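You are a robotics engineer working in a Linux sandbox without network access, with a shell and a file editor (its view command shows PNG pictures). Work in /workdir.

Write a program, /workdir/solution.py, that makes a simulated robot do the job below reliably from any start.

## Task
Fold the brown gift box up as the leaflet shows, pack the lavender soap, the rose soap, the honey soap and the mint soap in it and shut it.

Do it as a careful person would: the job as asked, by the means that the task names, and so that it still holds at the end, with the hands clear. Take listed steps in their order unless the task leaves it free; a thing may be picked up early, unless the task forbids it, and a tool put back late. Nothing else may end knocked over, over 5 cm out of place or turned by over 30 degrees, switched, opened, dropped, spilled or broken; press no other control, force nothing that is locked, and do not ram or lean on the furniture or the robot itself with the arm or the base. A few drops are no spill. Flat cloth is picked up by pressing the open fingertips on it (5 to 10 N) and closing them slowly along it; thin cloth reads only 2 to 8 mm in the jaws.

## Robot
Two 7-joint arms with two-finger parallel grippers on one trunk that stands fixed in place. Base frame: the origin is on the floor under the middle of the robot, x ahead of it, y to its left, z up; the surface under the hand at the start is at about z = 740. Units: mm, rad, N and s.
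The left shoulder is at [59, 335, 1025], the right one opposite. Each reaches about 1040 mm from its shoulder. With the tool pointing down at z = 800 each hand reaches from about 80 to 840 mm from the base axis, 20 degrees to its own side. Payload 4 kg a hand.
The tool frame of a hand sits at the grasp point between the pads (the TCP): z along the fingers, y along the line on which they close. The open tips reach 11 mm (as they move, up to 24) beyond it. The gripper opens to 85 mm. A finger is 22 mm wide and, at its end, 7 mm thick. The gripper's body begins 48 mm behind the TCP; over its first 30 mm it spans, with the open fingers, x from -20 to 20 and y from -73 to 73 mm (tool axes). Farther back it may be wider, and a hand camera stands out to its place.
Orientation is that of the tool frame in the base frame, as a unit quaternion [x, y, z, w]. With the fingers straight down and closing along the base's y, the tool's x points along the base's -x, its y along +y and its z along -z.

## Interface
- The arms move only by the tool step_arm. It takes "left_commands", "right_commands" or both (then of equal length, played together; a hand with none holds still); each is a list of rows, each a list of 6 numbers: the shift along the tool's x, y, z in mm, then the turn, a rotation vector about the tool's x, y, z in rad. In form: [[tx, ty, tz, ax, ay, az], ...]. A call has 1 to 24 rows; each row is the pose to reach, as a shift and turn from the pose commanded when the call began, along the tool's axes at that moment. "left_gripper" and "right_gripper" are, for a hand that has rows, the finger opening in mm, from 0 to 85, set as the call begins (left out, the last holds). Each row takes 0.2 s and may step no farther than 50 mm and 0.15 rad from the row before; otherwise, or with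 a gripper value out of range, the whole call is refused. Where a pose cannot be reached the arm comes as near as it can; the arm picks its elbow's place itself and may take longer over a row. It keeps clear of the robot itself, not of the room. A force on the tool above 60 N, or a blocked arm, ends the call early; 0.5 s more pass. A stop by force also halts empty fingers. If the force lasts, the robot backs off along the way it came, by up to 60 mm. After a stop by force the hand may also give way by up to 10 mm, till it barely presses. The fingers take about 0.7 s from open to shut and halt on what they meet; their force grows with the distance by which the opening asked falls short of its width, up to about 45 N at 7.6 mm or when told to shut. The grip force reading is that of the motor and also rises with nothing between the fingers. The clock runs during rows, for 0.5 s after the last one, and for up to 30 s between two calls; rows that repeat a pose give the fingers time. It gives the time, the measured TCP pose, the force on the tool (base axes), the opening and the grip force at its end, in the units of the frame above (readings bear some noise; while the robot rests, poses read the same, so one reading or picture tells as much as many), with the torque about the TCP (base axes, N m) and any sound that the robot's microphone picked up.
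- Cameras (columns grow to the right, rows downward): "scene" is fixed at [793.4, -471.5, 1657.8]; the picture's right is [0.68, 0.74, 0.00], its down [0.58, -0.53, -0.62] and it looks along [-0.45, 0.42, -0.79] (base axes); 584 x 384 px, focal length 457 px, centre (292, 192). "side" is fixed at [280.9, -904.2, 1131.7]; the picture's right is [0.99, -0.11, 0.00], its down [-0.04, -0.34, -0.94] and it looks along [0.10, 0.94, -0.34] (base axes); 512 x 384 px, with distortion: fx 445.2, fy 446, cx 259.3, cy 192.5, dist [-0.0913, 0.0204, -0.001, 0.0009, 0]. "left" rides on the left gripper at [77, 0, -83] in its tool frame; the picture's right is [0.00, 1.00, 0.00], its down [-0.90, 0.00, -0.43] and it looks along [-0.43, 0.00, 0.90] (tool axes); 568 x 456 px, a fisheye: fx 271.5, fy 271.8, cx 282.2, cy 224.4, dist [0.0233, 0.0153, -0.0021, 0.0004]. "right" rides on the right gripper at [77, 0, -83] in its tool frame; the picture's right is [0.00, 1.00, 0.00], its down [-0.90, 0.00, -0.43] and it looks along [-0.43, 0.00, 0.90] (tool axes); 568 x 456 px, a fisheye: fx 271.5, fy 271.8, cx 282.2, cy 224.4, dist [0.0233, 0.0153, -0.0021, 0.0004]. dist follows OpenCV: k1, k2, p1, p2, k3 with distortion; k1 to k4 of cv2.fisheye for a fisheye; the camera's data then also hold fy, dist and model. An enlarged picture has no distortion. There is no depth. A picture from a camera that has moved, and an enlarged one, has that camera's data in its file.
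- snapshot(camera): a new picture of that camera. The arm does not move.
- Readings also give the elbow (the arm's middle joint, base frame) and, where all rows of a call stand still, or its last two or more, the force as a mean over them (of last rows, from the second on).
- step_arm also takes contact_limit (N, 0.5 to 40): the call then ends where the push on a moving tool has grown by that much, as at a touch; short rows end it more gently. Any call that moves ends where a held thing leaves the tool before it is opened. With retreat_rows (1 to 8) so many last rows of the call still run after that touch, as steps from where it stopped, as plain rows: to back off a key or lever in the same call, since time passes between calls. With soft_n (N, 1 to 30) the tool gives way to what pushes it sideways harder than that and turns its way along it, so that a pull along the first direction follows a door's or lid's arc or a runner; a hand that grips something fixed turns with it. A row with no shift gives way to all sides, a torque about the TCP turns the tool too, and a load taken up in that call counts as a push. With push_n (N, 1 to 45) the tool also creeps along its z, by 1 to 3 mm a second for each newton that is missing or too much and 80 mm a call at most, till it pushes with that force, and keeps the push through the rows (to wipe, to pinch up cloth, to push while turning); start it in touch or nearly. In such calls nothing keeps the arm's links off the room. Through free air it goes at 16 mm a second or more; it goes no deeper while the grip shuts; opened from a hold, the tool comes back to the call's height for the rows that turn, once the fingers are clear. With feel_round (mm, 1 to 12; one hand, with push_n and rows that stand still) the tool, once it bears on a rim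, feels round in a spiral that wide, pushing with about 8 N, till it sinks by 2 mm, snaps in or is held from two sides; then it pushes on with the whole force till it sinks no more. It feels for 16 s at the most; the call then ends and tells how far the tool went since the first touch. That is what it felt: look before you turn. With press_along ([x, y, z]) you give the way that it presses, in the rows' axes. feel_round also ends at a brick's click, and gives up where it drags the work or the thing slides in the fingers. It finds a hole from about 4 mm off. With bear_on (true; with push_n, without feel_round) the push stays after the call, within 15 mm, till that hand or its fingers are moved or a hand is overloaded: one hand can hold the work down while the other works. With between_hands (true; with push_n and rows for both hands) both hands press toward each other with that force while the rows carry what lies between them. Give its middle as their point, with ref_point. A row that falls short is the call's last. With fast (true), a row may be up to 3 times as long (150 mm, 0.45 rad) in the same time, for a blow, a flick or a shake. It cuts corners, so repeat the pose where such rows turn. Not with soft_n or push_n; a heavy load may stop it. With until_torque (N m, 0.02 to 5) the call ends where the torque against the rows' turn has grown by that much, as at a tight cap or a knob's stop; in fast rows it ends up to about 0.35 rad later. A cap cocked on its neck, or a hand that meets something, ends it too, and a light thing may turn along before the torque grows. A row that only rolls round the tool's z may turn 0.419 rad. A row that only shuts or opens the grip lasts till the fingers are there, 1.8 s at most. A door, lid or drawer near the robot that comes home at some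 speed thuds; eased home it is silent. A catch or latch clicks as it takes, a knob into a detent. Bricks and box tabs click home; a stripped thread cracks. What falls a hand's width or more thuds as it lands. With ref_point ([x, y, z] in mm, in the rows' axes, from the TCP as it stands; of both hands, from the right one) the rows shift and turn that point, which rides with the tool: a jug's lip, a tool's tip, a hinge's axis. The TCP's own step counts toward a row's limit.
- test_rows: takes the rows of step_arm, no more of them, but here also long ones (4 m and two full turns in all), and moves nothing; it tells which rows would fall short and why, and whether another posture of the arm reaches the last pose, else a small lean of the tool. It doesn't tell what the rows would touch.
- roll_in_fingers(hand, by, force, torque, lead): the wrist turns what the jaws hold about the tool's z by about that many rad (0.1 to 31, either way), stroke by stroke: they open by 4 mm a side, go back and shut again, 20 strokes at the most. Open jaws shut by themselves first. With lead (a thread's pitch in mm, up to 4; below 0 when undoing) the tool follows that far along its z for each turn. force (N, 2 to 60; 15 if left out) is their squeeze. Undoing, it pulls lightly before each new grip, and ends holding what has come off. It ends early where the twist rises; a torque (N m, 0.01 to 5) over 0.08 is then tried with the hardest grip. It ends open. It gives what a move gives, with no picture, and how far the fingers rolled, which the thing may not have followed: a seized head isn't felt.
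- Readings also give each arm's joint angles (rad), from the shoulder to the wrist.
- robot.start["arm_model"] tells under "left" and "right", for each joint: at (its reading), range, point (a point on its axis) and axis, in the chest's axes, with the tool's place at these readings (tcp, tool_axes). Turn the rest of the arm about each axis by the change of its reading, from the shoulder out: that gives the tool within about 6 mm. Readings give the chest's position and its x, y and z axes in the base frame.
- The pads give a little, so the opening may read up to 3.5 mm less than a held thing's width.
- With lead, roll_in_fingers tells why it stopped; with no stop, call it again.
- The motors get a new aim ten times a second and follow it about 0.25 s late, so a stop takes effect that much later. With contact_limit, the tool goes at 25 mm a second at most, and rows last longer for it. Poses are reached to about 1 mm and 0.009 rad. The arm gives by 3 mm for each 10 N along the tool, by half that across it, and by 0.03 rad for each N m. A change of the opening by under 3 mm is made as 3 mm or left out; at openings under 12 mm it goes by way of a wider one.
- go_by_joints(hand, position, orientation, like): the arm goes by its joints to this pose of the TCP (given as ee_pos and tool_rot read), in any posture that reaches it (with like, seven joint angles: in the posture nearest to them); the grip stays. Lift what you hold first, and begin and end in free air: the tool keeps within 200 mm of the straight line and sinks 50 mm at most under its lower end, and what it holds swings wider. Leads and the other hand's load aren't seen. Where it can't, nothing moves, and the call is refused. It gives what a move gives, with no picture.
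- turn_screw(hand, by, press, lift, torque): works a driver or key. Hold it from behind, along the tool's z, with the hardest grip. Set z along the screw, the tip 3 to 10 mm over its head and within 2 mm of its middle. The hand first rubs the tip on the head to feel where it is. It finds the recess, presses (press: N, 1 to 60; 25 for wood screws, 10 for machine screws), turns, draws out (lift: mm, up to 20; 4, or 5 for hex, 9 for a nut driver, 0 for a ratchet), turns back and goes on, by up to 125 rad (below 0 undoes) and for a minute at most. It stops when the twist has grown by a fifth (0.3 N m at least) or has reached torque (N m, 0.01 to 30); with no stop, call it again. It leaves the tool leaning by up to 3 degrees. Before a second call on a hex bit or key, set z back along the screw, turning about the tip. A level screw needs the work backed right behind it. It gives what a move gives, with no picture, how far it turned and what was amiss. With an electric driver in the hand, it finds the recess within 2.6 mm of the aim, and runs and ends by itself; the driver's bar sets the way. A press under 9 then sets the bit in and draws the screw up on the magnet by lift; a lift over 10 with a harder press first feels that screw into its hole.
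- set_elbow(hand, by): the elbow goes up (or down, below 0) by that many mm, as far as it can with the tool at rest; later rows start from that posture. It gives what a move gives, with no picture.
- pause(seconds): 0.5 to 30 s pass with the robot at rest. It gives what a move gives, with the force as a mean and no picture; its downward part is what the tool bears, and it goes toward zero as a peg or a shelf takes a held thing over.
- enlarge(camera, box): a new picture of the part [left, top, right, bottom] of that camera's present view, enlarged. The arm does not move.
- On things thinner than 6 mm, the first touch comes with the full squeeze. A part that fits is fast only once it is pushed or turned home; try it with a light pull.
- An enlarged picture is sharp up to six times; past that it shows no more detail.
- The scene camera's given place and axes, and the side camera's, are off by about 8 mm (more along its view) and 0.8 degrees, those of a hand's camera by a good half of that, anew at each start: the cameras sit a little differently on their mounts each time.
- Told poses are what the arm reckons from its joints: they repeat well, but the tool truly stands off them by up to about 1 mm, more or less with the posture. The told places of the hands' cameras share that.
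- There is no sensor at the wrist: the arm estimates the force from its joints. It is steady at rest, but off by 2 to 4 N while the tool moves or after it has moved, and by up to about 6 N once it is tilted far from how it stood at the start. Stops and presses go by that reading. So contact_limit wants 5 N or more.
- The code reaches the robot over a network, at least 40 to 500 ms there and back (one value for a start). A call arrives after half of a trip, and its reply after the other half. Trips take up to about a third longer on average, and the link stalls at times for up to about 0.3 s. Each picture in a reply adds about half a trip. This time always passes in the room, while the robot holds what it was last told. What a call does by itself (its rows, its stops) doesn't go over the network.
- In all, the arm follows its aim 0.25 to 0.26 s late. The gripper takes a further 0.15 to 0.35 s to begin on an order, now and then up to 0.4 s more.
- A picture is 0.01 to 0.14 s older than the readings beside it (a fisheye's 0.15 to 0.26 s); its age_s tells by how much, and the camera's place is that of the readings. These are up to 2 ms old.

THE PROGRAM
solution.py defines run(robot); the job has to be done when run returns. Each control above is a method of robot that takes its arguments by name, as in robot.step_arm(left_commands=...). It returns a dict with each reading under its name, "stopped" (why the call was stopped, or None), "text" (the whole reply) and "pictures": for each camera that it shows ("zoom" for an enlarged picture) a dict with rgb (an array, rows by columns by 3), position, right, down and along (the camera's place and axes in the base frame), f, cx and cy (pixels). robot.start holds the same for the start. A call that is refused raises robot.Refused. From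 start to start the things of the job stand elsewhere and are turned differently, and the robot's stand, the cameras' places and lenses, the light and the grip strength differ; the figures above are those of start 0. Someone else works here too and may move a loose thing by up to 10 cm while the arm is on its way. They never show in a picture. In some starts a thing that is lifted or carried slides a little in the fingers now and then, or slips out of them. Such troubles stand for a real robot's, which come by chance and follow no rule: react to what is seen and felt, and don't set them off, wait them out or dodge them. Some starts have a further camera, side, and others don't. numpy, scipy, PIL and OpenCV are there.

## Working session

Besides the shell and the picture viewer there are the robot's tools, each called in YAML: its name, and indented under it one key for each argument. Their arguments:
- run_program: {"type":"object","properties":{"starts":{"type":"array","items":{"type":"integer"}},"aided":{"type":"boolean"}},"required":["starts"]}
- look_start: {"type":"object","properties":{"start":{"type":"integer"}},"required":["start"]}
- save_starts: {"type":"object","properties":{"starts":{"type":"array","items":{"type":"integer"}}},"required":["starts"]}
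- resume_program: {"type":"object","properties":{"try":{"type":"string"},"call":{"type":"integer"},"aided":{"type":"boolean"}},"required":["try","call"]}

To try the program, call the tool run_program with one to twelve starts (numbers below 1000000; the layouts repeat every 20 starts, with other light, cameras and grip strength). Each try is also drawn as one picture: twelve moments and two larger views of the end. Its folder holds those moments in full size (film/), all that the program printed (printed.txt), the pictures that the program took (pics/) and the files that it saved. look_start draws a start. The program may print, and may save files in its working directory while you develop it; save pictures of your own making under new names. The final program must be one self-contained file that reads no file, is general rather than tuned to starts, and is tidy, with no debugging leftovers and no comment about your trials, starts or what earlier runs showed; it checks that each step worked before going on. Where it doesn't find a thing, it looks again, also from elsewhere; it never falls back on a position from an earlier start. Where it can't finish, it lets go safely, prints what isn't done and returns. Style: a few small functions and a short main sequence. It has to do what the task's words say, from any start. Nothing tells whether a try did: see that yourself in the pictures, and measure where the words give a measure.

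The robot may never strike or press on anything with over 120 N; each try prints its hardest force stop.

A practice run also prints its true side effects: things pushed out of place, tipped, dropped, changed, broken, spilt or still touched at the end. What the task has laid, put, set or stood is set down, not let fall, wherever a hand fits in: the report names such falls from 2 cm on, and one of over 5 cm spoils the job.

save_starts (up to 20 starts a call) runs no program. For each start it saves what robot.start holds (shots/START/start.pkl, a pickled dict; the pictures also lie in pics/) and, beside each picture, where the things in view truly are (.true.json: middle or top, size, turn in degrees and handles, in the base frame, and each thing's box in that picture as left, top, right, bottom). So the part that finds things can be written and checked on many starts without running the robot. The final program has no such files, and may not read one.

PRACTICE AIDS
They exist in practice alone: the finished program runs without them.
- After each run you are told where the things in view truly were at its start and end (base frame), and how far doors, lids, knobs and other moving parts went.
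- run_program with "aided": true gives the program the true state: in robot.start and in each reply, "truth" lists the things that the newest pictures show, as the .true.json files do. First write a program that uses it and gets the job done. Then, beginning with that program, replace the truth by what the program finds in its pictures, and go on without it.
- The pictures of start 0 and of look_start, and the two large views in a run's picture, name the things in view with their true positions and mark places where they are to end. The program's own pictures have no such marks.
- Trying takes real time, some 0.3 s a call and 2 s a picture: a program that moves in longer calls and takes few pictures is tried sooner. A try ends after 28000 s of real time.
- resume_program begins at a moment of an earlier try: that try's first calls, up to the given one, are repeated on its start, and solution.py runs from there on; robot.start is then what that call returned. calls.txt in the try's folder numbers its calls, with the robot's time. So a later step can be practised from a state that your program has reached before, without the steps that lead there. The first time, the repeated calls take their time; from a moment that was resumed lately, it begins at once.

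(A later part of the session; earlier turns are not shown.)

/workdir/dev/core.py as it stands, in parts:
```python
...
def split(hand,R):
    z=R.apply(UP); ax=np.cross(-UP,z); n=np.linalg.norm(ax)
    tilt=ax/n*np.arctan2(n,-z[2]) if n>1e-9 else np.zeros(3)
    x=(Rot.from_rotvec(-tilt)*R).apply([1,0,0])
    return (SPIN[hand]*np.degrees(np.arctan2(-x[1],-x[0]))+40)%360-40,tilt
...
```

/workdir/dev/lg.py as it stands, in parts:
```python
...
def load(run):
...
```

run_program:
  starts: [40,45,48,53,55,56,57,59,42,47]
  aided: true

```text
start 40: the program ran to its end; ended at 1248 s after 688 calls; force stops 0; side effects: guest mint was dropped, not set down; mint soap was let fall 10 cm into its place; picture: runs/041_start40/film.png
truly, at the start (base frame, mm): brown gift box middle [520.0, 71.0, 741.0], turned 173.0 degrees; lavender soap middle [348.0, 447.0, 749.0], turned -146.0 degrees; brown gift box inside top [520.0, 69.0, 743.0], turned 173.0 degrees; rose soap middle [494.0, 431.0, 749.0], turned -138.0 degrees; honey soap middle [382.0, -273.0, 749.0], turned -62.0 degrees; mint soap middle [422.0, -401.0, 749.0], turned 173.0 degrees; brown gift box inner wall middle [539.0, 235.0, 741.0], turned to 0.0 degrees (shut 90.0, open 0.0); brown gift box wall top middle [536.0, 206.0, 741.0], turned to -0.0 degrees (shut 90.0, open 0.0); brown gift box right front ear middle [431.0, 190.0, 741.0], turned to -0.0 degrees (shut 90.0, open 0.0); brown gift box front wall middle [532.0, 178.0, 741.0], turned to -0.0 degrees (shut 90.0, open 0.0); brown gift box right lid wing middle [404.0, -130.0, 741.0], turned to 0.0 degrees (shut 90.0, open 0.0); brown gift box lid middle [495.0, -137.0, 741.0], turned to 0.0 degrees (shut 90.0, open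 0.0); brown gift box right back ear middle [406.0, -23.0, 741.0], turned to 0.0 degrees (shut 90.0, open 0.0); brown gift box back wall middle [507.0, -36.0, 741.0], turned to -0.0 degrees (shut 90.0, open 0.0); brown gift box lid flap middle [484.0, -234.0, 741.0], turned to 0.0 degrees (shut 90.0, open 0.0); brown gift box left lid wing middle [586.0, -151.0, 741.0], turned to 0.0 degrees (shut 90.0, open 0.0)
truly, at the end (base frame, mm): brown gift box middle [460.0, 56.0, 741.0], turned -179.0 degrees; lavender soap middle [431.0, 87.0, 752.0], turned -89.0 degrees; brown gift box inside top [460.0, 55.0, 743.0], turned -179.0 degrees; rose soap middle [432.0, 24.0, 752.0], turned -89.0 degrees; honey soap middle [488.0, 87.0, 752.0], turned -89.0 degrees; mint soap middle [485.0, 22.0, 752.0], turned 111.0 degrees; brown gift box wall top middle [459.0, 135.0, 793.0], turned to 86.7 degrees (shut 90.0, open 0.0); brown gift box front wall middle [459.0, 138.0, 767.0], turned to 89.4 degrees (shut 90.0, open 0.0); brown gift box inner wall middle [459.0, 131.0, 768.0], turned to 92.4 degrees (shut 90.0, open 0.0); brown gift box right front ear middle [412.0, 134.0, 767.0], turned to 89.6 degrees (shut 90.0, open 0.0); brown gift box lid flap middle [459.0, 127.0, 767.0], turned to 85.8 degrees (shut 90.0, open 0.0); brown gift box left front ear middle [506.0, 135.0, 767.0], turned to 89.6 degrees (shut 90.0, open 0.0); brown gift box lid middle [460.0, 49.0, 790.0], turned to 93.9 degrees (shut 90.0, open 0.0); brown gift box right side middle [384.0, 55.0, 767.0], turned to 89.8 degrees (shut 90.0, open 0.0); brown gift box right lid wing middle [390.0, 51.0, 771.0], turned to 93.5 degrees (shut 90.0, open 0.0); brown gift box left side middle [537.0, 58.0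, 767.0], turned to 89.5 degrees (shut 90.0, open 0.0)
truly, parts that move: brown gift box inner wall turns from 90 (shut) to 0 (open) degrees: 0 at the start, 0 to 109.8 on the way, 92.4 at the end; brown gift box wall top turns from 90 (shut) to 0 (open) degrees: -0 at the start, -0 to 97.4 on the way, 86.7 at the end; brown gift box right front ear turns from 90 (shut) to 0 (open) degrees: -0 at the start, -0 to 131.6 on the way, 89.6 at the end; brown gift box front wall turns from 90 (shut) to 0 (open) degrees: -0 at the start, -0 to 90.6 on the way, 89.4 at the end; brown gift box right lid wing turns from 90 (shut) to 0 (open) degrees: 0 at the start, 0 to 158.3 on the way, 93.5 at the end; brown gift box lid turns from 90 (shut) to 0 (open) degrees: 0 at the start, -0.9 to 93.9 on the way, 93.9 at the end; brown gift box right back ear turns from 90 (shut) to 0 (open) degrees: 0 at the start, 0 to 172 on the way, 90.4 at the end; brown gift box back wall turns from 90 (shut) to 0 (open) degrees: -0 at the start, -0.1 to 90.8 on the way, 87.7 at the end
fold_side: the near side is not folded far enough
pack_soaps: TEST drop lavender at [ 27. -71.]
pack_soaps: the lavender soap is not in the fingers
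pack_soaps: TEST drop rose at [ 29. -19.]
pack_soaps: TEST drop honey at [-16. 227.]
pack_soaps: TEST drop mint at [-25.  34.]

start 45: the program ran to its end; ended at 1021 s after 538 calls; force stops 0; side effects: guest honey was dropped, not set down; guest rose was dropped, not set down; guest lavender was dropped, not set down; lavender soap was let fall 11 cm into its place; rose soap was let fall 11 cm into its place; honey soap was let fall 9 cm into its place; picture: runs/041_start45/film.png
truly, at the start (base frame, mm): brown gift box middle [415.0, -32.0, 741.0], turned -180.0 degrees; lavender soap middle [271.0, 276.0, 749.0], turned -145.0 degrees; brown gift box inside top [415.0, -33.0, 743.0], turned -180.0 degrees; rose soap middle [588.0, 214.0, 749.0], turned -123.0 degrees; honey soap middle [330.0, -494.0, 749.0], turned -120.0 degrees; mint soap middle [606.0, -413.0, 749.0], turned 12.0 degrees; brown gift box left front ear middle [517.0, 76.0, 741.0], turned to -0.0 degrees (shut 90.0, open 0.0); brown gift box wall top middle [415.0, 105.0, 741.0], turned to -0.0 degrees (shut 90.0, open 0.0); brown gift box inner wall middle [415.0, 133.0, 741.0], turned to 0.0 degrees (shut 90.0, open 0.0); brown gift box front wall middle [415.0, 76.0, 741.0], turned to -0.0 degrees (shut 90.0, open 0.0); brown gift box lid flap middle [416.0, -338.0, 741.0], turned to 0.0 degrees (shut 90.0, open 0.0); brown gift box left side middle [517.0, -31.0, 741.0], turned to -0.0 degrees (shut 90.0, open 0.0); brown gift box left lid wing middle [507.0, -244.0, 741.0], turned to 0.0 degrees (shut 90.0, open 0.0); brown gift box lid middle [415.0, -241.0, 741.0], turned to 0.0 degrees (shut 90.0, open 0.0); brown gift box right front ear middle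 [313.0, 76.0, 741.0], turned to -0.0 degrees (shut 90.0, open 0.0); brown gift box left back ear middle [517.0, -138.0, 741.0], turned to 0.0 degrees (shut 90.0, open 0.0)
truly, at the end (base frame, mm): brown gift box middle [454.0, 48.0, 741.0], turned 180.0 degrees; lavender soap middle [430.0, 83.0, 752.0], turned -107.0 degrees; brown gift box inside top [454.0, 46.0, 743.0], turned 180.0 degrees; rose soap middle [432.0, 5.0, 752.0], turned -11.0 degrees; honey soap middle [430.0, -74.0, 771.0], turned 90.0 degrees; mint soap middle [606.0, -413.0, 749.0], turned 12.0 degrees; brown gift box right back ear middle [405.0, -26.0, 767.0], turned to 98.9 degrees (shut 90.0, open 0.0); brown gift box right lid wing middle [382.0, -164.0, 761.0], turned to 95.1 degrees (shut 90.0, open 0.0); brown gift box back wall middle [453.0, -60.0, 742.0], turned to 0.6 degrees (shut 90.0, open 0.0); brown gift box lid middle [453.0, -162.0, 742.0], turned to -0.8 degrees (shut 90.0, open 0.0); brown gift box left back ear middle [502.0, -26.0, 767.0], turned to 100.6 degrees (shut 90.0, open 0.0); brown gift box left lid wing middle [523.0, -165.0, 761.0], turned to 96.4 degrees (shut 90.0, open 0.0); brown gift box wall top middle [455.0, 126.0, 793.0], turned to 87.1 degrees (shut 90.0, open 0.0); brown gift box right side middle [377.0, 48.0, 767.0], turned to 89.3 degrees (shut 90.0, open 0.0); brown gift box lid flap middle [452.0, -252.0, 757.0], turned to 49.0 degrees (shut 90.0, open 0.0); brown gift box front wall middle [455.0, 130.0, 767.0], turned to 89.4 degrees (shut 90.0, open 0.0)
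truly, parts that move: brown gift box left front ear turns from 90 (shut) to 0 (open) degrees: -0 at the start, -0 to 133.8 on the way, 89.6 at the end; brown gift box wall top turns from 90 (shut) to 0 (open) degrees: -0 at the start, -0 to 97.2 on the way, 87.1 at the end; brown gift box inner wall turns from 90 (shut) to 0 (open) degrees: 0 at the start, 0 to 109.4 on the way, 92 at the end; brown gift box front wall turns from 90 (shut) to 0 (open) degrees: -0 at the start, -0 to 90.6 on the way, 89.4 at the end; brown gift box lid flap turns from 90 (shut) to 0 (open) degrees: 0 at the start, 0 to 99.9 on the way, 49 at the end; brown gift box left side turns from 90 (shut) to 0 (open) degrees: -0 at the start, -0 to 134.1 on the way, 89.7 at the end; brown gift box left lid wing turns from 90 (shut) to 0 (open) degrees: 0 at the start, 0 to 162 on the way, 96.4 at the end; brown gift box lid turns from 90 (shut) to 0 (open) degrees: 0 at the start, -1.1 to 12.2 on the way, -0.8 at the end
pack_soaps: TEST drop lavender at [ 28. -37.]
pack_soaps: TEST drop rose at [ 43. -63.]
pack_soaps: TEST drop honey at [-33.  71.]
pack_soaps: the honey soap is not to be made out
pack_soaps: the honey soap is not in the fingers
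pack_soaps: the honey soap is not in the fingers
pack_soaps: the honey soap is not in the fingers
pack_soaps: the honey soap is not in the fingers
not done: the honey soap is not in the fingers

start 48: the program ran to its end; ended at 1063 s after 589 calls; force stops 0; side effects: guest rose was dropped, not set down; guest honey was dropped, not set down; rose soap was let fall 11 cm into its place; honey soap was let fall 10 cm into its place; picture: runs/041_start48/film.png
truly, at the start (base frame, mm): brown gift box middle [385.0, -134.0, 741.0], turned -27.0 degrees; lavender soap middle [480.0, 421.0, 749.0], turned -8.0 degrees; brown gift box inside top [386.0, -133.0, 743.0], turned -27.0 degrees; rose soap middle [416.0, 284.0, 749.0], turned -36.0 degrees; honey soap middle [659.0, -374.0, 749.0], turned 170.0 degrees; mint soap middle [360.0, -416.0, 749.0], turned -132.0 degrees; brown gift box left lid wing middle [401.0, 97.0, 741.0], turned to 0.0 degrees (shut 90.0, open 0.0); brown gift box lid flap middle [526.0, 138.0, 741.0], turned to 0.0 degrees (shut 90.0, open 0.0); brown gift box right front ear middle [427.0, -276.0, 741.0], turned to -0.0 degrees (shut 90.0, open 0.0); brown gift box lid middle [481.0, 52.0, 741.0], turned to 0.0 degrees (shut 90.0, open 0.0); brown gift box wall top middle [323.0, -255.0, 741.0], turned to -0.0 degrees (shut 90.0, open 0.0); brown gift box inner wall middle [310.0, -280.0, 741.0], turned to 0.0 degrees (shut 90.0, open 0.0); brown gift box front wall middle [336.0, -229.0, 741.0], turned to -0.0 degrees (shut 90.0, open 0.0); brown gift box left back ear middle [343.0, 8.0, 741.0], turned to 0.0 degrees (shut 90.0, open 0.0); brown gift box right side middle [476.0, -181.0, 741.0], turned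 to -0.0 degrees (shut 90.0, open 0.0); brown gift box back wall middle [434.0, -39.0, 741.0], turned to -0.0 degrees (shut 90.0, open 0.0)
truly, at the end (base frame, mm): brown gift box middle [452.0, -48.0, 741.0], turned -1.0 degrees; lavender soap middle [423.0, -80.0, 752.0], turned -91.0 degrees; brown gift box inside top [452.0, -46.0, 743.0], turned -1.0 degrees; rose soap middle [415.0, -13.0, 752.0], turned 36.0 degrees; honey soap middle [497.0, -164.0, 760.0], turned 108.0 degrees; mint soap middle [488.0, -446.0, 749.0], turned -178.0 degrees; brown gift box wall top middle [451.0, -126.0, 793.0], turned to 87.5 degrees (shut 90.0, open 0.0); brown gift box right front ear middle [498.0, -127.0, 767.0], turned to 89.6 degrees (shut 90.0, open 0.0); brown gift box front wall middle [451.0, -130.0, 767.0], turned to 89.4 degrees (shut 90.0, open 0.0); brown gift box inner wall middle [451.0, -123.0, 768.0], turned to 91.7 degrees (shut 90.0, open 0.0); brown gift box lid flap middle [459.0, 251.0, 766.0], turned to 47.4 degrees (shut 90.0, open 0.0); brown gift box left front ear middle [403.0, -125.0, 767.0], turned to 89.6 degrees (shut 90.0, open 0.0); brown gift box right side middle [529.0, -50.0, 767.0], turned to 89.1 degrees (shut 90.0, open 0.0); brown gift box left lid wing middle [386.0, 165.0, 767.0], turned to 94.5 degrees (shut 90.0, open 0.0); brown gift box lid middle [457.0, 161.0, 747.0], turned to -1.2 degrees (shut 90.0, open 0.0); brown gift box right lid wing middle [527.0, 162.0, 767.0], turned to 95.5 degrees (shut 90.0, open 0.0)
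truly, parts that move: brown gift box left lid wing turns from 90 (shut) to 0 (open) degrees: 0 at the start, 0 to 159.3 on the way, 94.5 at the end; brown gift box lid flap turns from 90 (shut) to 0 (open) degrees: 0 at the start, 0 to 97 on the way, 47.4 at the end; brown gift box right front ear turns from 90 (shut) to 0 (open) degrees: -0 at the start, -0 to 130.5 on the way, 89.6 at the end; brown gift box lid turns from 90 (shut) to 0 (open) degrees: 0 at the start, -1.2 to 13 on the way, -1.2 at the end; brown gift box wall top turns from 90 (shut) to 0 (open) degrees: -0 at the start, -0 to 97 on the way, 87.5 at the end; brown gift box inner wall turns from 90 (shut) to 0 (open) degrees: 0 at the start, 0 to 109.1 on the way, 91.7 at the end; brown gift box front wall turns from 90 (shut) to 0 (open) degrees: -0 at the start, -0 to 90.6 on the way, 89.4 at the end; brown gift box left back ear turns from 90 (shut) to 0 (open) degrees: 0 at the start, 0 to 172 on the way, 101.3 at the end
pack_soaps: TEST drop lavender at [30. 22.]
pack_soaps: TEST drop rose at [37. 35.]
pack_soaps: TEST drop honey at [ -21. -115.]
pack_soaps: the honey soap is not in the fingers
pack_soaps: the honey soap is not in the fingers
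pack_soaps: the honey soap is not in the fingers
pack_soaps: the fingers do not get round the honey soap
pack_soaps: the honey soap is not in the fingers
not done: the honey soap is not in the fingers

start 53: the program ran to its end; ended at 1256 s after 667 calls; force stops 0; side effects: guest lavender was dropped, not set down; lavender soap was let fall 9 cm into its place; picture: runs/041_start53/film.png
truly, at the start (base frame, mm): brown gift box middle [482.0, -54.0, 741.0], turned -24.0 degrees; lavender soap middle [387.0, 183.0, 749.0], turned 94.0 degrees; brown gift box inside top [483.0, -52.0, 743.0], turned -24.0 degrees; rose soap middle [428.0, 266.0, 749.0], turned -72.0 degrees; honey soap middle [572.0, -320.0, 749.0], turned -61.0 degrees; mint soap middle [562.0, -434.0, 749.0], turned 31.0 degrees; brown gift box right front ear middle [531.0, -194.0, 741.0], turned to -0.0 degrees (shut 90.0, open 0.0); brown gift box inner wall middle [414.0, -204.0, 741.0], turned to 0.0 degrees (shut 90.0, open 0.0); brown gift box wall top middle [426.0, -178.0, 741.0], turned to -0.0 degrees (shut 90.0, open 0.0); brown gift box front wall middle [438.0, -151.0, 741.0], turned to -0.0 degrees (shut 90.0, open 0.0); brown gift box left lid wing middle [486.0, 178.0, 741.0], turned to 0.0 degrees (shut 90.0, open 0.0); brown gift box left back ear middle [433.0, 86.0, 741.0], turned to 0.0 degrees (shut 90.0, open 0.0); brown gift box right side middle [575.0, -96.0, 741.0], turned to -0.0 degrees (shut 90.0, open 0.0); brown gift box lid middle [568.0, 137.0, 741.0], turned to 0.0 degrees (shut 90.0, open 0.0); brown gift box back wall middle [526.0, 44.0, 741.0], turned to -0.0 degrees (shut 90.0, open 0.0); brown gift box left front ear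 middle [345.0, -110.0, 741.0], turned to -0.0 degrees (shut 90.0, open 0.0)
truly, at the end (base frame, mm): brown gift box middle [469.0, -41.0, 741.0], turned 1.0 degrees; lavender soap middle [488.0, -4.0, 770.0], turned 88.0 degrees; brown gift box inside top [469.0, -39.0, 743.0], turned 1.0 degrees; rose soap middle [511.0, 406.0, 749.0], turned 0.0 degrees; honey soap middle [572.0, -320.0, 749.0], turned -61.0 degrees; mint soap middle [562.0, -434.0, 749.0], turned 31.0 degrees; brown gift box left back ear middle [420.0, 32.0, 767.0], turned to 98.9 degrees (shut 90.0, open 0.0); brown gift box right back ear middle [516.0, 35.0, 767.0], turned to 94.9 degrees (shut 90.0, open 0.0); brown gift box left side middle [393.0, -42.0, 767.0], turned to 90.5 degrees (shut 90.0, open 0.0); brown gift box back wall middle [467.0, 66.0, 743.0], turned to 2.7 degrees (shut 90.0, open 0.0); brown gift box right side middle [546.0, -40.0, 767.0], turned to 89.1 degrees (shut 90.0, open 0.0); brown gift box wall top middle [470.0, -120.0, 793.0], turned to 87.9 degrees (shut 90.0, open 0.0); brown gift box inner wall middle [470.0, -116.0, 768.0], turned to 91.3 degrees (shut 90.0, open 0.0); brown gift box left front ear middle [423.0, -120.0, 767.0], turned to 89.6 degrees (shut 90.0, open 0.0); brown gift box front wall middle [470.0, -123.0, 767.0], turned to 89.4 degrees (shut 90.0, open 0.0); brown gift box right front ear middle [518.0, -119.0, 767.0], turned to 89.6 degrees (shut 90.0, open 0.0)
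truly, parts that move: brown gift box right front ear turns from 90 (shut) to 0 (open) degrees: -0 at the start, -0 to 132 on the way, 89.6 at the end; brown gift box inner wall turns from 90 (shut) to 0 (open) degrees: 0 at the start, 0 to 109 on the way, 91.3 at the end; brown gift box wall top turns from 90 (shut) to 0 (open) degrees: -0 at the start, -0 to 97.6 on the way, 87.9 at the end; brown gift box front wall turns from 90 (shut) to 0 (open) degrees: -0 at the start, -0 to 90.6 on the way, 89.4 at the end; brown gift box left lid wing turns from 90 (shut) to 0 (open) degrees: 0 at the start, 0 to 161.6 on the way, 96.2 at the end; brown gift box left back ear turns from 90 (shut) to 0 (open) degrees: 0 at the start, 0 to 172 on the way, 98.9 at the end; brown gift box right side turns from 90 (shut) to 0 (open) degrees: -0 at the start, -0 to 133.2 on the way, 89.1 at the end; brown gift box lid turns from 90 (shut) to 0 (open) degrees: 0 at the start, -1 to 12.9 on the way, -0.9 at the end
clear_way: the rose soap is not in the fingers
pack_soaps: TEST drop lavender at [36. 65.]
pack_soaps: the lavender soap is not to be made out
pack_soaps: the lavender soap is not to be made out
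pack_soaps: the lavender soap is not to be made out
pack_soaps: the lavender soap is not to be made out
pack_soaps: the lavender soap is not to be made out
pack_soaps: the lavender soap is not to be made out
pack_soaps: the lavender soap is not to be made out
not done: the lavender soap is not to be made out

start 55: the program ran to its end; ended at 1325 s after 727 calls; force stops 0; side effects: guest honey was dropped, not set down; honey soap was let fall 10 cm into its place; picture: runs/041_start55/film.png
truly, at the start (base frame, mm): brown gift box middle [514.0, 32.0, 741.0], turned 161.0 degrees; lavender soap middle [544.0, 355.0, 749.0], turned 13.0 degrees; brown gift box inside top [513.0, 31.0, 743.0], turned 161.0 degrees; rose soap middle [594.0, 277.0, 749.0], turned 120.0 degrees; honey soap middle [460.0, -353.0, 749.0], turned 177.0 degrees; mint soap middle [566.0, -305.0, 749.0], turned 134.0 degrees; brown gift box left lid wing middle [530.0, -199.0, 741.0], turned to 0.0 degrees (shut 90.0, open 0.0); brown gift box lid flap middle [413.0, -257.0, 741.0], turned to 0.0 degrees (shut 90.0, open 0.0); brown gift box lid middle [445.0, -165.0, 741.0], turned to 0.0 degrees (shut 90.0, open 0.0); brown gift box left back ear middle [575.0, -102.0, 741.0], turned to 0.0 degrees (shut 90.0, open 0.0); brown gift box right front ear middle [453.0, 167.0, 741.0], turned to -0.0 degrees (shut 90.0, open 0.0); brown gift box back wall middle [478.0, -69.0, 741.0], turned to -0.0 degrees (shut 90.0, open 0.0); brown gift box right lid wing middle [357.0, -138.0, 741.0], turned to 0.0 degrees (shut 90.0, open 0.0); brown gift box right side middle [417.0, 66.0, 741.0], turned to -0.0 degrees (shut 90.0, open 0.0); brown gift box front wall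 middle [549.0, 134.0, 741.0], turned to -0.0 degrees (shut 90.0, open 0.0); brown gift box wall top middle [559.0, 161.0, 741.0], turned to -0.0 degrees (shut 90.0, open 0.0)
truly, at the end (base frame, mm): brown gift box middle [457.0, 52.0, 741.0], turned 180.0 degrees; lavender soap middle [429.0, 84.0, 752.0], turned -89.0 degrees; brown gift box inside top [457.0, 50.0, 743.0], turned 180.0 degrees; rose soap middle [427.0, 27.0, 752.0], turned 91.0 degrees; honey soap middle [486.0, 83.0, 752.0], turned 89.0 degrees; mint soap middle [486.0, 20.0, 752.0], turned 90.0 degrees; brown gift box wall top middle [457.0, 130.0, 793.0], turned to 87.7 degrees (shut 90.0, open 0.0); brown gift box front wall middle [457.0, 134.0, 767.0], turned to 89.4 degrees (shut 90.0, open 0.0); brown gift box inner wall middle [457.0, 127.0, 768.0], turned to 91.5 degrees (shut 90.0, open 0.0); brown gift box right front ear middle [409.0, 130.0, 767.0], turned to 89.6 degrees (shut 90.0, open 0.0); brown gift box lid flap middle [457.0, 122.0, 767.0], turned to 85.7 degrees (shut 90.0, open 0.0); brown gift box left front ear middle [504.0, 130.0, 767.0], turned to 89.6 degrees (shut 90.0, open 0.0); brown gift box lid middle [457.0, 45.0, 790.0], turned to 94.1 degrees (shut 90.0, open 0.0); brown gift box right side middle [380.0, 52.0, 767.0], turned to 89.9 degrees (shut 90.0, open 0.0); brown gift box right lid wing middle [386.0, 48.0, 770.0], turned to 94.3 degrees (shut 90.0, open 0.0); brown gift box left side middle [533.0, 52.0, 767.0], turned to 89.6 degrees (shut 90.0, open 0.0)
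truly, parts that move: brown gift box left lid wing turns from 90 (shut) to 0 (open) degrees: 0 at the start, 0 to 162.2 on the way, 96 at the end; brown gift box lid flap turns from 90 (shut) to 0 (open) degrees: 0 at the start, 0 to 99.5 on the way, 85.7 at the end; brown gift box lid turns from 90 (shut) to 0 (open) degrees: 0 at the start, -1 to 94.1 on the way, 94.1 at the end; brown gift box left back ear turns from 90 (shut) to 0 (open) degrees: 0 at the start, -0.3 to 166.7 on the way, 89.6 at the end; brown gift box right front ear turns from 90 (shut) to 0 (open) degrees: -0 at the start, -0.1 to 132.9 on the way, 89.6 at the end; brown gift box back wall turns from 90 (shut) to 0 (open) degrees: -0 at the start, -0.1 to 90.7 on the way, 87.7 at the end; brown gift box right lid wing turns from 90 (shut) to 0 (open) degrees: 0 at the start, 0 to 159.3 on the way, 94.3 at the end; brown gift box right side turns from 90 (shut) to 0 (open) degrees: -0 at the start, -0 to 134.1 on the way, 89.9 at the end
pack_soaps: TEST drop lavender at [  42. -114.]
pack_soaps: the lavender soap slipped out of the fingers
pack_soaps: TEST drop rose at [ 24. -67.]
pack_soaps: TEST drop honey at [-36.   8.]
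pack_soaps: TEST drop mint at [-24. 127.]

start 56: the program ran to its end; ended at 1034 s after 549 calls; force stops 0; side effects: guest lavender was dropped, not set down; lavender soap was let fall 10 cm into its place; picture: runs/041_start56/film.png
truly, at the start (base frame, mm): brown gift box middle [474.0, -105.0, 741.0], turned -179.0 degrees; lavender soap middle [479.0, 298.0, 749.0], turned 44.0 degrees; brown gift box inside top [474.0, -106.0, 743.0], turned -179.0 degrees; rose soap middle [357.0, 176.0, 749.0], turned -31.0 degrees; honey soap middle [631.0, -426.0, 749.0], turned -43.0 degrees; mint soap middle [338.0, -472.0, 749.0], turned 150.0 degrees; brown gift box lid flap middle [482.0, -411.0, 741.0], turned to 0.0 degrees (shut 90.0, open 0.0); brown gift box lid middle [479.0, -314.0, 741.0], turned to 0.0 degrees (shut 90.0, open 0.0); brown gift box right lid wing middle [388.0, -320.0, 741.0], turned to 0.0 degrees (shut 90.0, open 0.0); brown gift box left lid wing middle [571.0, -315.0, 741.0], turned to 0.0 degrees (shut 90.0, open 0.0); brown gift box right front ear middle [369.0, 0.0, 741.0], turned to -0.0 degrees (shut 90.0, open 0.0); brown gift box wall top middle [470.0, 31.0, 741.0], turned to -0.0 degrees (shut 90.0, open 0.0); brown gift box inner wall middle [470.0, 60.0, 741.0], turned to 0.0 degrees (shut 90.0, open 0.0); brown gift box front wall middle [471.0, 3.0, 741.0], turned to -0.0 degrees (shut 90.0, open 0.0); brown gift box right side middle [372.0, -107.0, 741.0], turned to -0.0 degrees (shut 90.0, open 0.0); brown gift box back wall middle [477.0, -212.0, 741.0], turned to -0.0 degrees (shut 90.0, open 0.0)
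truly, at the end (base frame, mm): brown gift box middle [436.0, 56.0, 741.0], turned 180.0 degrees; lavender soap middle [432.0, 172.0, 760.0], turned 87.0 degrees; brown gift box inside top [436.0, 54.0, 743.0], turned 180.0 degrees; rose soap middle [595.0, 311.0, 749.0], turned 0.0 degrees; honey soap middle [631.0, -494.0, 749.0], turned 1.0 degrees; mint soap middle [390.0, -530.0, 749.0], turned 180.0 degrees; brown gift box wall top middle [436.0, 134.0, 793.0], turned to 87.8 degrees (shut 90.0, open 0.0); brown gift box front wall middle [436.0, 138.0, 767.0], turned to 89.4 degrees (shut 90.0, open 0.0); brown gift box inner wall middle [436.0, 131.0, 768.0], turned to 91.4 degrees (shut 90.0, open 0.0); brown gift box right front ear middle [389.0, 134.0, 767.0], turned to 89.6 degrees (shut 90.0, open 0.0); brown gift box left front ear middle [484.0, 134.0, 767.0], turned to 89.6 degrees (shut 90.0, open 0.0); brown gift box lid flap middle [436.0, -243.0, 764.0], turned to 48.4 degrees (shut 90.0, open 0.0); brown gift box right side middle [359.0, 56.0, 767.0], turned to 89.6 degrees (shut 90.0, open 0.0); brown gift box left side middle [513.0, 56.0, 767.0], turned to 89.1 degrees (shut 90.0, open 0.0); brown gift box left lid wing middle [505.0, -156.0, 766.0], turned to 97.1 degrees (shut 90.0, open 0.0); brown gift box lid middle [436.0, -153.0, 746.0], turned to -0.9 degrees (shut 90.0, open 0.0)
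truly, parts that move: brown gift box lid flap turns from 90 (shut) to 0 (open) degrees: 0 at the start, 0 to 98.8 on the way, 48.4 at the end; brown gift box lid turns from 90 (shut) to 0 (open) degrees: 0 at the start, -0.9 to 13 on the way, -0.9 at the end; brown gift box right lid wing turns from 90 (shut) to 0 (open) degrees: 0 at the start, 0 to 162.4 on the way, 96.7 at the end; brown gift box left lid wing turns from 90 (shut) to 0 (open) degrees: 0 at the start, 0 to 163.1 on the way, 97.1 at the end; brown gift box right front ear turns from 90 (shut) to 0 (open) degrees: -0 at the start, -0.3 to 130.1 on the way, 89.6 at the end; brown gift box wall top turns from 90 (shut) to 0 (open) degrees: -0 at the start, -0 to 96.8 on the way, 87.8 at the end; brown gift box inner wall turns from 90 (shut) to 0 (open) degrees: 0 at the start, 0 to 108.9 on the way, 91.4 at the end; brown gift box front wall turns from 90 (shut) to 0 (open) degrees: -0 at the start, -0.1 to 90.6 on the way, 89.4 at the end
pack_soaps: TEST drop lavender at [  17. -112.]
pack_soaps: the lavender soap is not in the fingers
pack_soaps: the lavender soap is not in the fingers
pack_soaps: the lavender soap is not in the fingers
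pack_soaps: the lavender soap is not in the fingers
pack_soaps: the lavender soap is not in the fingers
pack_soaps: the lavender soap is not in the fingers
pack_soaps: the lavender soap is not in the fingers
not done: the lavender soap is not in the fingers

start 57: the program ran to its end; ended at 1204 s after 601 calls; force stops 0; side effects: guest honey was dropped, not set down; guest rose was dropped, not set down; rose soap was let fall 11 cm into its place; honey soap was let fall 10 cm into its place; picture: runs/041_start57/film.png
truly, at the start (base frame, mm): brown gift box middle [426.0, 122.0, 741.0], turned -149.0 degrees; lavender soap middle [615.0, 269.0, 749.0], turned 124.0 degrees; brown gift box inside top [427.0, 121.0, 743.0], turned -149.0 degrees; rose soap middle [492.0, 351.0, 749.0], turned -71.0 degrees; honey soap middle [493.0, -303.0, 749.0], turned 162.0 degrees; mint soap middle [321.0, -193.0, 749.0], turned -48.0 degrees; brown gift box lid flap middle [585.0, -140.0, 741.0], turned to 0.0 degrees (shut 90.0, open 0.0); brown gift box right lid wing middle [458.0, -107.0, 741.0], turned to 0.0 degrees (shut 90.0, open 0.0); brown gift box lid middle [534.0, -57.0, 741.0], turned to 0.0 degrees (shut 90.0, open 0.0); brown gift box left lid wing middle [615.0, -13.0, 741.0], turned to 0.0 degrees (shut 90.0, open 0.0); brown gift box right back ear middle [394.0, -22.0, 741.0], turned to 0.0 degrees (shut 90.0, open 0.0); brown gift box back wall middle [482.0, 30.0, 741.0], turned to -0.0 degrees (shut 90.0, open 0.0); gift box leaflet middle [774.0, -49.0, 873.0], turned -87.0 degrees; brown gift box left front ear middle [458.0, 267.0, 741.0], turned to -0.0 degrees (shut 90.0, open 0.0); brown gift box left side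 middle [514.0, 175.0, 741.0], turned to -0.0 degrees (shut 90.0, open 0.0); brown gift box front wall middle [371.0, 214.0, 741.0], turned to -0.0 degrees (shut 90.0, open 0.0)
truly, at the end (base frame, mm): brown gift box middle [457.0, 45.0, 741.0], turned -179.0 degrees; lavender soap middle [429.0, 75.0, 752.0], turned 94.0 degrees; brown gift box inside top [457.0, 43.0, 743.0], turned -179.0 degrees; rose soap middle [446.0, -3.0, 752.0], turned -84.0 degrees; honey soap middle [492.0, 13.0, 763.0], turned 91.0 degrees; mint soap middle [402.0, -446.0, 749.0], turned 0.0 degrees; brown gift box left side middle [534.0, 46.0, 767.0], turned to 89.0 degrees (shut 90.0, open 0.0); brown gift box left back ear middle [507.0, -30.0, 767.0], turned to 95.3 degrees (shut 90.0, open 0.0); brown gift box lid flap middle [462.0, -254.0, 766.0], turned to 50.2 degrees (shut 90.0, open 0.0); brown gift box wall top middle [456.0, 123.0, 793.0], turned to 88.0 degrees (shut 90.0, open 0.0); brown gift box right back ear middle [411.0, -34.0, 767.0], turned to 90.0 degrees (shut 90.0, open 0.0); brown gift box inner wall middle [456.0, 119.0, 768.0], turned to 91.2 degrees (shut 90.0, open 0.0); brown gift box left front ear middle [504.0, 124.0, 768.0], turned to 89.6 degrees (shut 90.0, open 0.0); brown gift box front wall middle [456.0, 127.0, 767.0], turned to 89.4 degrees (shut 90.0, open 0.0); brown gift box right side middle [381.0, 44.0, 767.0], turned to 90.3 degrees (shut 90.0, open 0.0); brown gift box back wall middle [459.0, -62.0, 743.0], turned to 3.0 degrees (shut 90.0, open 0.0)
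truly, parts that move: brown gift box lid flap turns from 90 (shut) to 0 (open) degrees: 0 at the start, 0 to 101.7 on the way, 50.2 at the end; brown gift box right lid wing turns from 90 (shut) to 0 (open) degrees: 0 at the start, 0 to 158.9 on the way, 94.5 at the end; brown gift box lid turns from 90 (shut) to 0 (open) degrees: 0 at the start, -1.1 to 12.7 on the way, -1.1 at the end; brown gift box left lid wing turns from 90 (shut) to 0 (open) degrees: 0 at the start, 0 to 160.1 on the way, 95.2 at the end; brown gift box right back ear turns from 90 (shut) to 0 (open) degrees: 0 at the start, -0.1 to 169.8 on the way, 90 at the end; brown gift box back wall turns from 90 (shut) to 0 (open) degrees: -0 at the start, -0.2 to 34.6 on the way, 3 at the end; brown gift box left front ear turns from 90 (shut) to 0 (open) degrees: -0 at the start, -0 to 134.5 on the way, 89.6 at the end; brown gift box left side turns from 90 (shut) to 0 (open) degrees: -0 at the start, -0 to 134.1 on the way, 89 at the end
pack_soaps: TEST drop lavender at [  27. -104.]
pack_soaps: TEST drop rose at [29. -5.]
pack_soaps: TEST drop honey at [-34.  44.]
pack_soaps: the honey soap is not in the fingers
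pack_soaps: the honey soap is not in the fingers
pack_soaps: the honey soap is not in the fingers
pack_soaps: the honey soap is not in the fingers
pack_soaps: the honey soap is not in the fingers
not done: the honey soap is not in the fingers

start 59: the program ran to its end; ended at 1363 s after 687 calls; force stops 0; side effects: guest mint was dropped, not set down; guest honey was dropped, not set down; honey soap was let fall 11 cm into its place; mint soap was let fall 9 cm into its place; picture: runs/041_start59/film.png
truly, at the start (base frame, mm): brown gift box middle [454.0, -37.0, 741.0], turned -1.0 degrees; lavender soap middle [537.0, 391.0, 749.0], turned 107.0 degrees; brown gift box inside top [455.0, -36.0, 743.0], turned -1.0 degrees; rose soap middle [655.0, 178.0, 749.0], turned -161.0 degrees; honey soap middle [474.0, -376.0, 749.0], turned 118.0 degrees; mint soap middle [349.0, -314.0, 749.0], turned 2.0 degrees; brown gift box inner wall middle [451.0, -202.0, 741.0], turned to 0.0 degrees (shut 90.0, open 0.0); brown gift box wall top middle [452.0, -173.0, 741.0], turned to -0.0 degrees (shut 90.0, open 0.0); brown gift box front wall middle [452.0, -145.0, 741.0], turned to -0.0 degrees (shut 90.0, open 0.0); brown gift box right front ear middle [554.0, -147.0, 741.0], turned to -0.0 degrees (shut 90.0, open 0.0); brown gift box left front ear middle [350.0, -143.0, 741.0], turned to -0.0 degrees (shut 90.0, open 0.0); brown gift box lid middle [459.0, 172.0, 741.0], turned to 0.0 degrees (shut 90.0, open 0.0); brown gift box back wall middle [457.0, 70.0, 741.0], turned to -0.0 degrees (shut 90.0, open 0.0); brown gift box left lid wing middle [367.0, 177.0, 741.0], turned to 0.0 degrees (shut 90.0, open 0.0); brown gift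 box left back ear middle [355.0, 71.0, 741.0], turned to 0.0 degrees (shut 90.0, open 0.0); brown gift box right lid wing middle [550.0, 173.0, 741.0], turned to 0.0 degrees (shut 90.0, open 0.0)
truly, at the end (base frame, mm): brown gift box middle [458.0, -49.0, 741.0], turned 2.0 degrees; lavender soap middle [431.0, -82.0, 752.0], turned -87.0 degrees; brown gift box inside top [458.0, -47.0, 743.0], turned 2.0 degrees; rose soap middle [433.0, -19.0, 752.0], turned -88.0 degrees; honey soap middle [487.0, -79.0, 752.0], turned 93.0 degrees; mint soap middle [502.0, -78.0, 771.0], turned -54.0 degrees; brown gift box wall top middle [461.0, -127.0, 793.0], turned to 87.2 degrees (shut 90.0, open 0.0); brown gift box right front ear middle [508.0, -126.0, 768.0], turned to 89.6 degrees (shut 90.0, open 0.0); brown gift box inner wall middle [461.0, -124.0, 768.0], turned to 92.0 degrees (shut 90.0, open 0.0); brown gift box front wall middle [461.0, -131.0, 767.0], turned to 89.4 degrees (shut 90.0, open 0.0); brown gift box right side middle [535.0, -47.0, 767.0], turned to 89.0 degrees (shut 90.0, open 0.0); brown gift box lid flap middle [449.0, 250.0, 767.0], turned to 47.9 degrees (shut 90.0, open 0.0); brown gift box left front ear middle [413.0, -129.0, 767.0], turned to 89.6 degrees (shut 90.0, open 0.0); brown gift box right back ear middle [505.0, 27.0, 767.0], turned to 98.3 degrees (shut 90.0, open 0.0); brown gift box left side middle [382.0, -51.0, 767.0], turned to 89.7 degrees (shut 90.0, open 0.0); brown gift box left back ear middle [408.0, 22.0, 767.0], turned to 101.5 degrees (shut 90.0, open 0.0)
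truly, parts that move: brown gift box inner wall turns from 90 (shut) to 0 (open) degrees: 0 at the start, 0 to 109.2 on the way, 92 at the end; brown gift box wall top turns from 90 (shut) to 0 (open) degrees: -0 at the start, -0 to 97.2 on the way, 87.2 at the end; brown gift box front wall turns from 90 (shut) to 0 (open) degrees: -0 at the start, -0 to 90.6 on the way, 89.4 at the end; brown gift box right front ear turns from 90 (shut) to 0 (open) degrees: -0 at the start, -0.8 to 131.7 on the way, 89.6 at the end; brown gift box left front ear turns from 90 (shut) to 0 (open) degrees: -0 at the start, -0 to 133 on the way, 89.6 at the end; brown gift box lid turns from 90 (shut) to 0 (open) degrees: 0 at the start, -0.9 to 12.3 on the way, -0.9 at the end; brown gift box back wall turns from 90 (shut) to 0 (open) degrees: -0 at the start, -0 to 35.6 on the way, 3.2 at the end; brown gift box left lid wing turns from 90 (shut) to 0 (open) degrees: 0 at the start, 0 to 158.1 on the way, 94 at the end
pack_soaps: TEST drop lavender at [25. 57.]
pack_soaps: TEST drop rose at [ 22. 122.]
pack_soaps: TEST drop honey at [-41. -39.]
pack_soaps: TEST drop mint at [-39. -28.]
pack_soaps: the mint soap is not to be made out
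pack_soaps: the mint soap is not to be made out
pack_soaps: the mint soap is not to be made out
pack_soaps: the mint soap is not to be made out
not done: the mint soap is not to be made out

start 42: the program ran to its end; ended at 1497 s after 786 calls; force stops 0; side effects: none; picture: runs/041_start42/film.png
truly, at the start (base frame, mm): brown gift box middle [564.0, 49.0, 741.0], turned 170.0 degrees; lavender soap middle [472.0, 323.0, 749.0], turned 28.0 degrees; brown gift box inside top [564.0, 47.0, 743.0], turned 170.0 degrees; rose soap middle [670.0, 374.0, 749.0], turned 157.0 degrees; honey soap middle [701.0, -354.0, 749.0], turned -171.0 degrees; mint soap middle [427.0, -371.0, 749.0], turned 64.0 degrees; brown gift box right front ear middle [482.0, 173.0, 741.0], turned to -0.0 degrees (shut 90.0, open 0.0); brown gift box right side middle [463.0, 67.0, 741.0], turned to -0.0 degrees (shut 90.0, open 0.0); brown gift box right lid wing middle [437.0, -144.0, 741.0], turned to 0.0 degrees (shut 90.0, open 0.0); brown gift box front wall middle [583.0, 155.0, 741.0], turned to -0.0 degrees (shut 90.0, open 0.0); brown gift box lid flap middle [511.0, -253.0, 741.0], turned to 0.0 degrees (shut 90.0, open 0.0); brown gift box wall top middle [588.0, 183.0, 741.0], turned to -0.0 degrees (shut 90.0, open 0.0); brown gift box lid middle [528.0, -157.0, 741.0], turned to 0.0 degrees (shut 90.0, open 0.0); brown gift box inner wall middle [593.0, 211.0, 741.0], turned to 0.0 degrees (shut 90.0, open 0.0); brown gift box right back ear middle [445.0, -38.0, 741.0], turned to 0.0 degrees (shut 90.0, open 0.0); brown gift box back wall middle [545.0, -57.0, 741.0], turned to -0.0 degrees (shut 90.0, open 0.0)
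truly, at the end (base frame, mm): brown gift box middle [535.0, 270.0, 741.0], turned -179.0 degrees; lavender soap middle [505.0, 284.0, 752.0], turned 93.0 degrees; brown gift box inside top [535.0, 268.0, 743.0], turned -179.0 degrees; rose soap middle [506.0, 229.0, 752.0], turned -87.0 degrees; honey soap middle [563.0, 284.0, 752.0], turned 89.0 degrees; mint soap middle [566.0, 229.0, 752.0], turned -91.0 degrees; brown gift box lid flap middle [541.0, 18.0, 859.0], turned to 56.0 degrees (shut 90.0, open 0.0); brown gift box lid middle [539.0, 77.0, 791.0], turned to 35.2 degrees (shut 90.0, open 0.0); brown gift box right lid wing middle [468.0, 85.0, 809.0], turned to 91.8 degrees (shut 90.0, open 0.0); brown gift box left lid wing middle [610.0, 88.0, 809.0], turned to 93.6 degrees (shut 90.0, open 0.0); brown gift box left back ear middle [585.0, 196.0, 767.0], turned to 97.7 degrees (shut 90.0, open 0.0); brown gift box right back ear middle [488.0, 195.0, 767.0], turned to 98.8 degrees (shut 90.0, open 0.0); brown gift box back wall middle [537.0, 163.0, 743.0], turned to 2.8 degrees (shut 90.0, open 0.0); brown gift box right side middle [459.0, 268.0, 767.0], turned to 89.9 degrees (shut 90.0, open 0.0); brown gift box left side middle [612.0, 271.0, 767.0], turned to 89.0 degrees (shut 90.0, open 0.0); brown gift box wall top middle [533.0, 348.0, 793.0], turned to 86.0 degrees (shut 90.0, open 0.0)
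truly, parts that move: brown gift box right front ear turns from 90 (shut) to 0 (open) degrees: -0 at the start, -0 to 132.8 on the way, 89.6 at the end; brown gift box right side turns from 90 (shut) to 0 (open) degrees: -0 at the start, -0 to 133.4 on the way, 89.9 at the end; brown gift box right lid wing turns from 90 (shut) to 0 (open) degrees: 0 at the start, 0 to 160.3 on the way, 91.8 at the end; brown gift box front wall turns from 90 (shut) to 0 (open) degrees: -0 at the start, -0 to 90.6 on the way, 89.4 at the end; brown gift box lid flap turns from 90 (shut) to 0 (open) degrees: 0 at the start, 0 to 119.1 on the way, 56 at the end; brown gift box wall top turns from 90 (shut) to 0 (open) degrees: -0 at the start, -0 to 97.5 on the way, 86 at the end; brown gift box lid turns from 90 (shut) to 0 (open) degrees: 0 at the start, -0.8 to 92.7 on the way, 35.2 at the end; brown gift box inner wall turns from 90 (shut) to 0 (open) degrees: 0 at the start, 0 to 109.2 on the way, 93.2 at the end
clear_way: the lavender soap is not in the fingers
TEST let go in fold_front
fold_front: the tabs do not click home
TEST let go in shut_lid
shut_lid: the lid is not folded far enough
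shut_lid: the back wall is not folded far enough
shut_lid: the back wall is not folded far enough
shut_lid: the back wall is not folded far enough
shut_lid: the back wall is not folded far enough
shut_lid: the back wall is not folded far enough
shut_lid: the back wall is not folded far enough
shut_lid: the back wall is not folded far enough
not done: the back wall is not folded far enough

start 47: the program ran to its end; ended at 986 s after 548 calls; force stops 0; side effects: none; picture: runs/041_start47/film.png
truly, at the start (base frame, mm): brown gift box middle [605.0, -7.0, 741.0], turned -170.0 degrees; lavender soap middle [536.0, 240.0, 749.0], turned 2.0 degrees; brown gift box inside top [605.0, -8.0, 743.0], turned -170.0 degrees; rose soap middle [635.0, 290.0, 749.0], turned 55.0 degrees; honey soap middle [372.0, -317.0, 749.0], turned -64.0 degrees; mint soap middle [662.0, -406.0, 749.0], turned 122.0 degrees; brown gift box right lid wing middle [554.0, -232.0, 741.0], turned to 0.0 degrees (shut 90.0, open 0.0); brown gift box right back ear middle [524.0, -130.0, 741.0], turned to 0.0 degrees (shut 90.0, open 0.0); brown gift box right front ear middle [485.0, 80.0, 741.0], turned to -0.0 degrees (shut 90.0, open 0.0); brown gift box lid middle [643.0, -213.0, 741.0], turned to 0.0 degrees (shut 90.0, open 0.0); brown gift box lid flap middle [661.0, -308.0, 741.0], turned to 0.0 degrees (shut 90.0, open 0.0); brown gift box inner wall middle [575.0, 155.0, 741.0], turned to 0.0 degrees (shut 90.0, open 0.0); brown gift box wall top middle [580.0, 127.0, 741.0], turned to -0.0 degrees (shut 90.0, open 0.0); brown gift box front wall middle [586.0, 99.0, 741.0], turned to -0.0 degrees (shut 90.0, open 0.0); brown gift box back wall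 middle [625.0, -112.0, 741.0], turned to -0.0 degrees (shut 90.0, open 0.0); brown gift box right side middle [505.0, -25.0, 741.0], turned to -0.0 degrees (shut 90.0, open 0.0)
truly, at the end (base frame, mm): brown gift box middle [478.0, 39.0, 741.0], turned -180.0 degrees; lavender soap middle [450.0, 68.0, 752.0], turned 90.0 degrees; brown gift box inside top [478.0, 37.0, 743.0], turned -180.0 degrees; rose soap middle [450.0, 4.0, 752.0], turned 90.0 degrees; honey soap middle [507.0, 66.0, 752.0], turned -90.0 degrees; mint soap middle [508.0, 3.0, 752.0], turned 91.0 degrees; brown gift box wall top middle [477.0, 117.0, 793.0], turned to 87.0 degrees (shut 90.0, open 0.0); brown gift box front wall middle [477.0, 121.0, 767.0], turned to 89.4 degrees (shut 90.0, open 0.0); brown gift box right front ear middle [430.0, 117.0, 767.0], turned to 89.6 degrees (shut 90.0, open 0.0); brown gift box inner wall middle [477.0, 113.0, 768.0], turned to 92.2 degrees (shut 90.0, open 0.0); brown gift box lid flap middle [477.0, 109.0, 766.0], turned to 85.3 degrees (shut 90.0, open 0.0); brown gift box left front ear middle [525.0, 117.0, 767.0], turned to 89.6 degrees (shut 90.0, open 0.0); brown gift box back wall middle [478.0, -44.0, 767.0], turned to 87.7 degrees (shut 90.0, open 0.0); brown gift box right back ear middle [430.0, -40.0, 767.0], turned to 89.6 degrees (shut 90.0, open 0.0); brown gift box lid middle [478.0, 32.0, 790.0], turned to 94.5 degrees (shut 90.0, open 0.0); brown gift box right side middle [401.0, 38.0, 767.0], turned to 89.7 degrees (shut 90.0, open 0.0)
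truly, parts that move: brown gift box right lid wing turns from 90 (shut) to 0 (open) degrees: 0 at the start, 0 to 158.9 on the way, 93.8 at the end; brown gift box right back ear turns from 90 (shut) to 0 (open) degrees: 0 at the start, 0 to 172 on the way, 89.6 at the end; brown gift box right front ear turns from 90 (shut) to 0 (open) degrees: -0 at the start, -0 to 134.5 on the way, 89.6 at the end; brown gift box lid turns from 90 (shut) to 0 (open) degrees: 0 at the start, -0.7 to 94.5 on the way, 94.5 at the end; brown gift box lid flap turns from 90 (shut) to 0 (open) degrees: 0 at the start, 0 to 100.7 on the way, 85.3 at the end; brown gift box inner wall turns from 90 (shut) to 0 (open) degrees: 0 at the start, 0 to 108.6 on the way, 92.2 at the end; brown gift box wall top turns from 90 (shut) to 0 (open) degrees: -0 at the start, -0 to 97.4 on the way, 87 at the end; brown gift box front wall turns from 90 (shut) to 0 (open) degrees: -0 at the start, -0 to 90.6 on the way, 89.4 at the end
clear_way: the honey soap is not in the fingers
TEST let go in fold_front
fold_front: the tabs do not click home
TEST let go in shut_lid
```

```bash
cd /workdir
python - <<'E'
import sys; sys.path.insert(0,'dev'); from lg import *
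np.set_printoptions(precision=0,suppress=True)
for run in ('041_start53','041_start42','041_start47'):
    L=load(run)
    k=next(i for i,e in enumerate(L) if e['where'].startswith('withdraw'))
    name=open(f'runs/{run}/printed.txt').read().split()[2]
    for i in range(k-8,k+1):
        e=L[i]
        if 'left_ee_pos' not in e: continue
        h='left' if e['T'][name+' soap']['centre'][1]>0 else 'right'; t=e['T'][name+' soap']
        print(run[4:],i,e['where'],t['centre'],t['yaw'],'est',np.array(e['soaps'][name]),np.array(e[h+'_ee_pos']),e[h+'_finger_gap'])
E
```

```text
start53 34 travel:888 [428.0, 266.0, 749.0] -72.0 est [428. 268. 111.] [428. 268. 882.] 85.2
start53 35 spot_soap:909 [428.0, 266.0, 749.0] -72.0 est [428. 268. 111.] [427. 268. 838.] 85.2
start53 36 spot_soap:910 [428.0, 266.0, 749.0] -72.0 est [428. 268. 111.] [427. 268. 838.] 85.2
start53 38 pick_soap:932 [428.0, 266.0, 749.0] -72.0 est [428. 268. 108.] [428. 267. 822.] 52.0
start53 39 touch:152 [345.0, 314.0, 749.0] -72.0 est [428. 268. 108.] [427. 268. 772.] 52.0
start53 40 pick_soap:938 [345.0, 314.0, 749.0] -72.0 est [428. 268. 108.] [427. 268. 772.] 36.0
start53 41 pick_soap:940 [345.0, 314.0, 749.0] -72.0 est [428. 268. 108.] [427. 268. 772.] 52.0
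start53 42 withdraw:1021 [345.0, 314.0, 749.0] -72.0 est [428. 268. 108.] [427. 267. 870.] 52.0
start42 18 travel:888 [472.0, 323.0, 749.0] 28.0 est [472. 320.  27.] [473. 320. 883.] 85.2
start42 19 spot_soap:909 [472.0, 323.0, 749.0] 28.0 est [472. 320.  27.] [472. 320. 838.] 85.2
start42 20 spot_soap:910 [472.0, 323.0, 749.0] 28.0 est [472. 320.  27.] [472. 320. 838.] 85.2
start42 22 pick_soap:932 [419.0, 334.0, 749.0] 28.0 est [471. 322.  30.] [471. 323. 822.] 52.4
start42 23 touch:152 [419.0, 334.0, 749.0] 28.0 est [471. 322.  30.] [472. 323. 771.] 52.4
start42 24 pick_soap:938 [419.0, 334.0, 749.0] 28.0 est [471. 322.  30.] [472. 323. 772.] 36.4
start42 25 pick_soap:940 [419.0, 334.0, 749.0] 28.0 est [471. 322.  30.] [472. 323. 772.] 52.4
start42 26 withdraw:1021 [419.0, 334.0, 749.0] 28.0 est [471. 322.  30.] [471. 323. 871.] 52.4
start47 34 travel:888 [372.0, -317.0, 749.0] -64.0 est [ 372. -315.  117.] [ 373. -315.  883.] 85.2
start47 35 spot_soap:909 [372.0, -317.0, 749.0] -64.0 est [ 372. -315.  117.] [ 372. -315.  838.] 85.2
start47 36 spot_soap:910 [372.0, -317.0, 749.0] -64.0 est [ 372. -315.  117.] [ 372. -315.  838.] 85.2
start47 38 pick_soap:932 [378.0, -344.0, 749.0] -64.0 est [ 371. -318.  117.] [ 372. -318.  823.] 52.3
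start47 39 touch:152 [391.0, -412.0, 749.0] -65.0 est [ 371. -318.  117.] [ 371. -318.  771.] 52.3
start47 40 pick_soap:938 [391.0, -412.0, 749.0] -65.0 est [ 371. -318.  117.] [ 371. -318.  771.] 36.0
start47 41 pick_soap:940 [391.0, -412.0, 749.0] -65.0 est [ 371. -318.  117.] [ 371. -318.  771.] 52.3
start47 42 withdraw:1021 [391.0, -412.0, 749.0] -65.0 est [ 371. -318.  117.] [ 371. -318.  870.] 52.1
```

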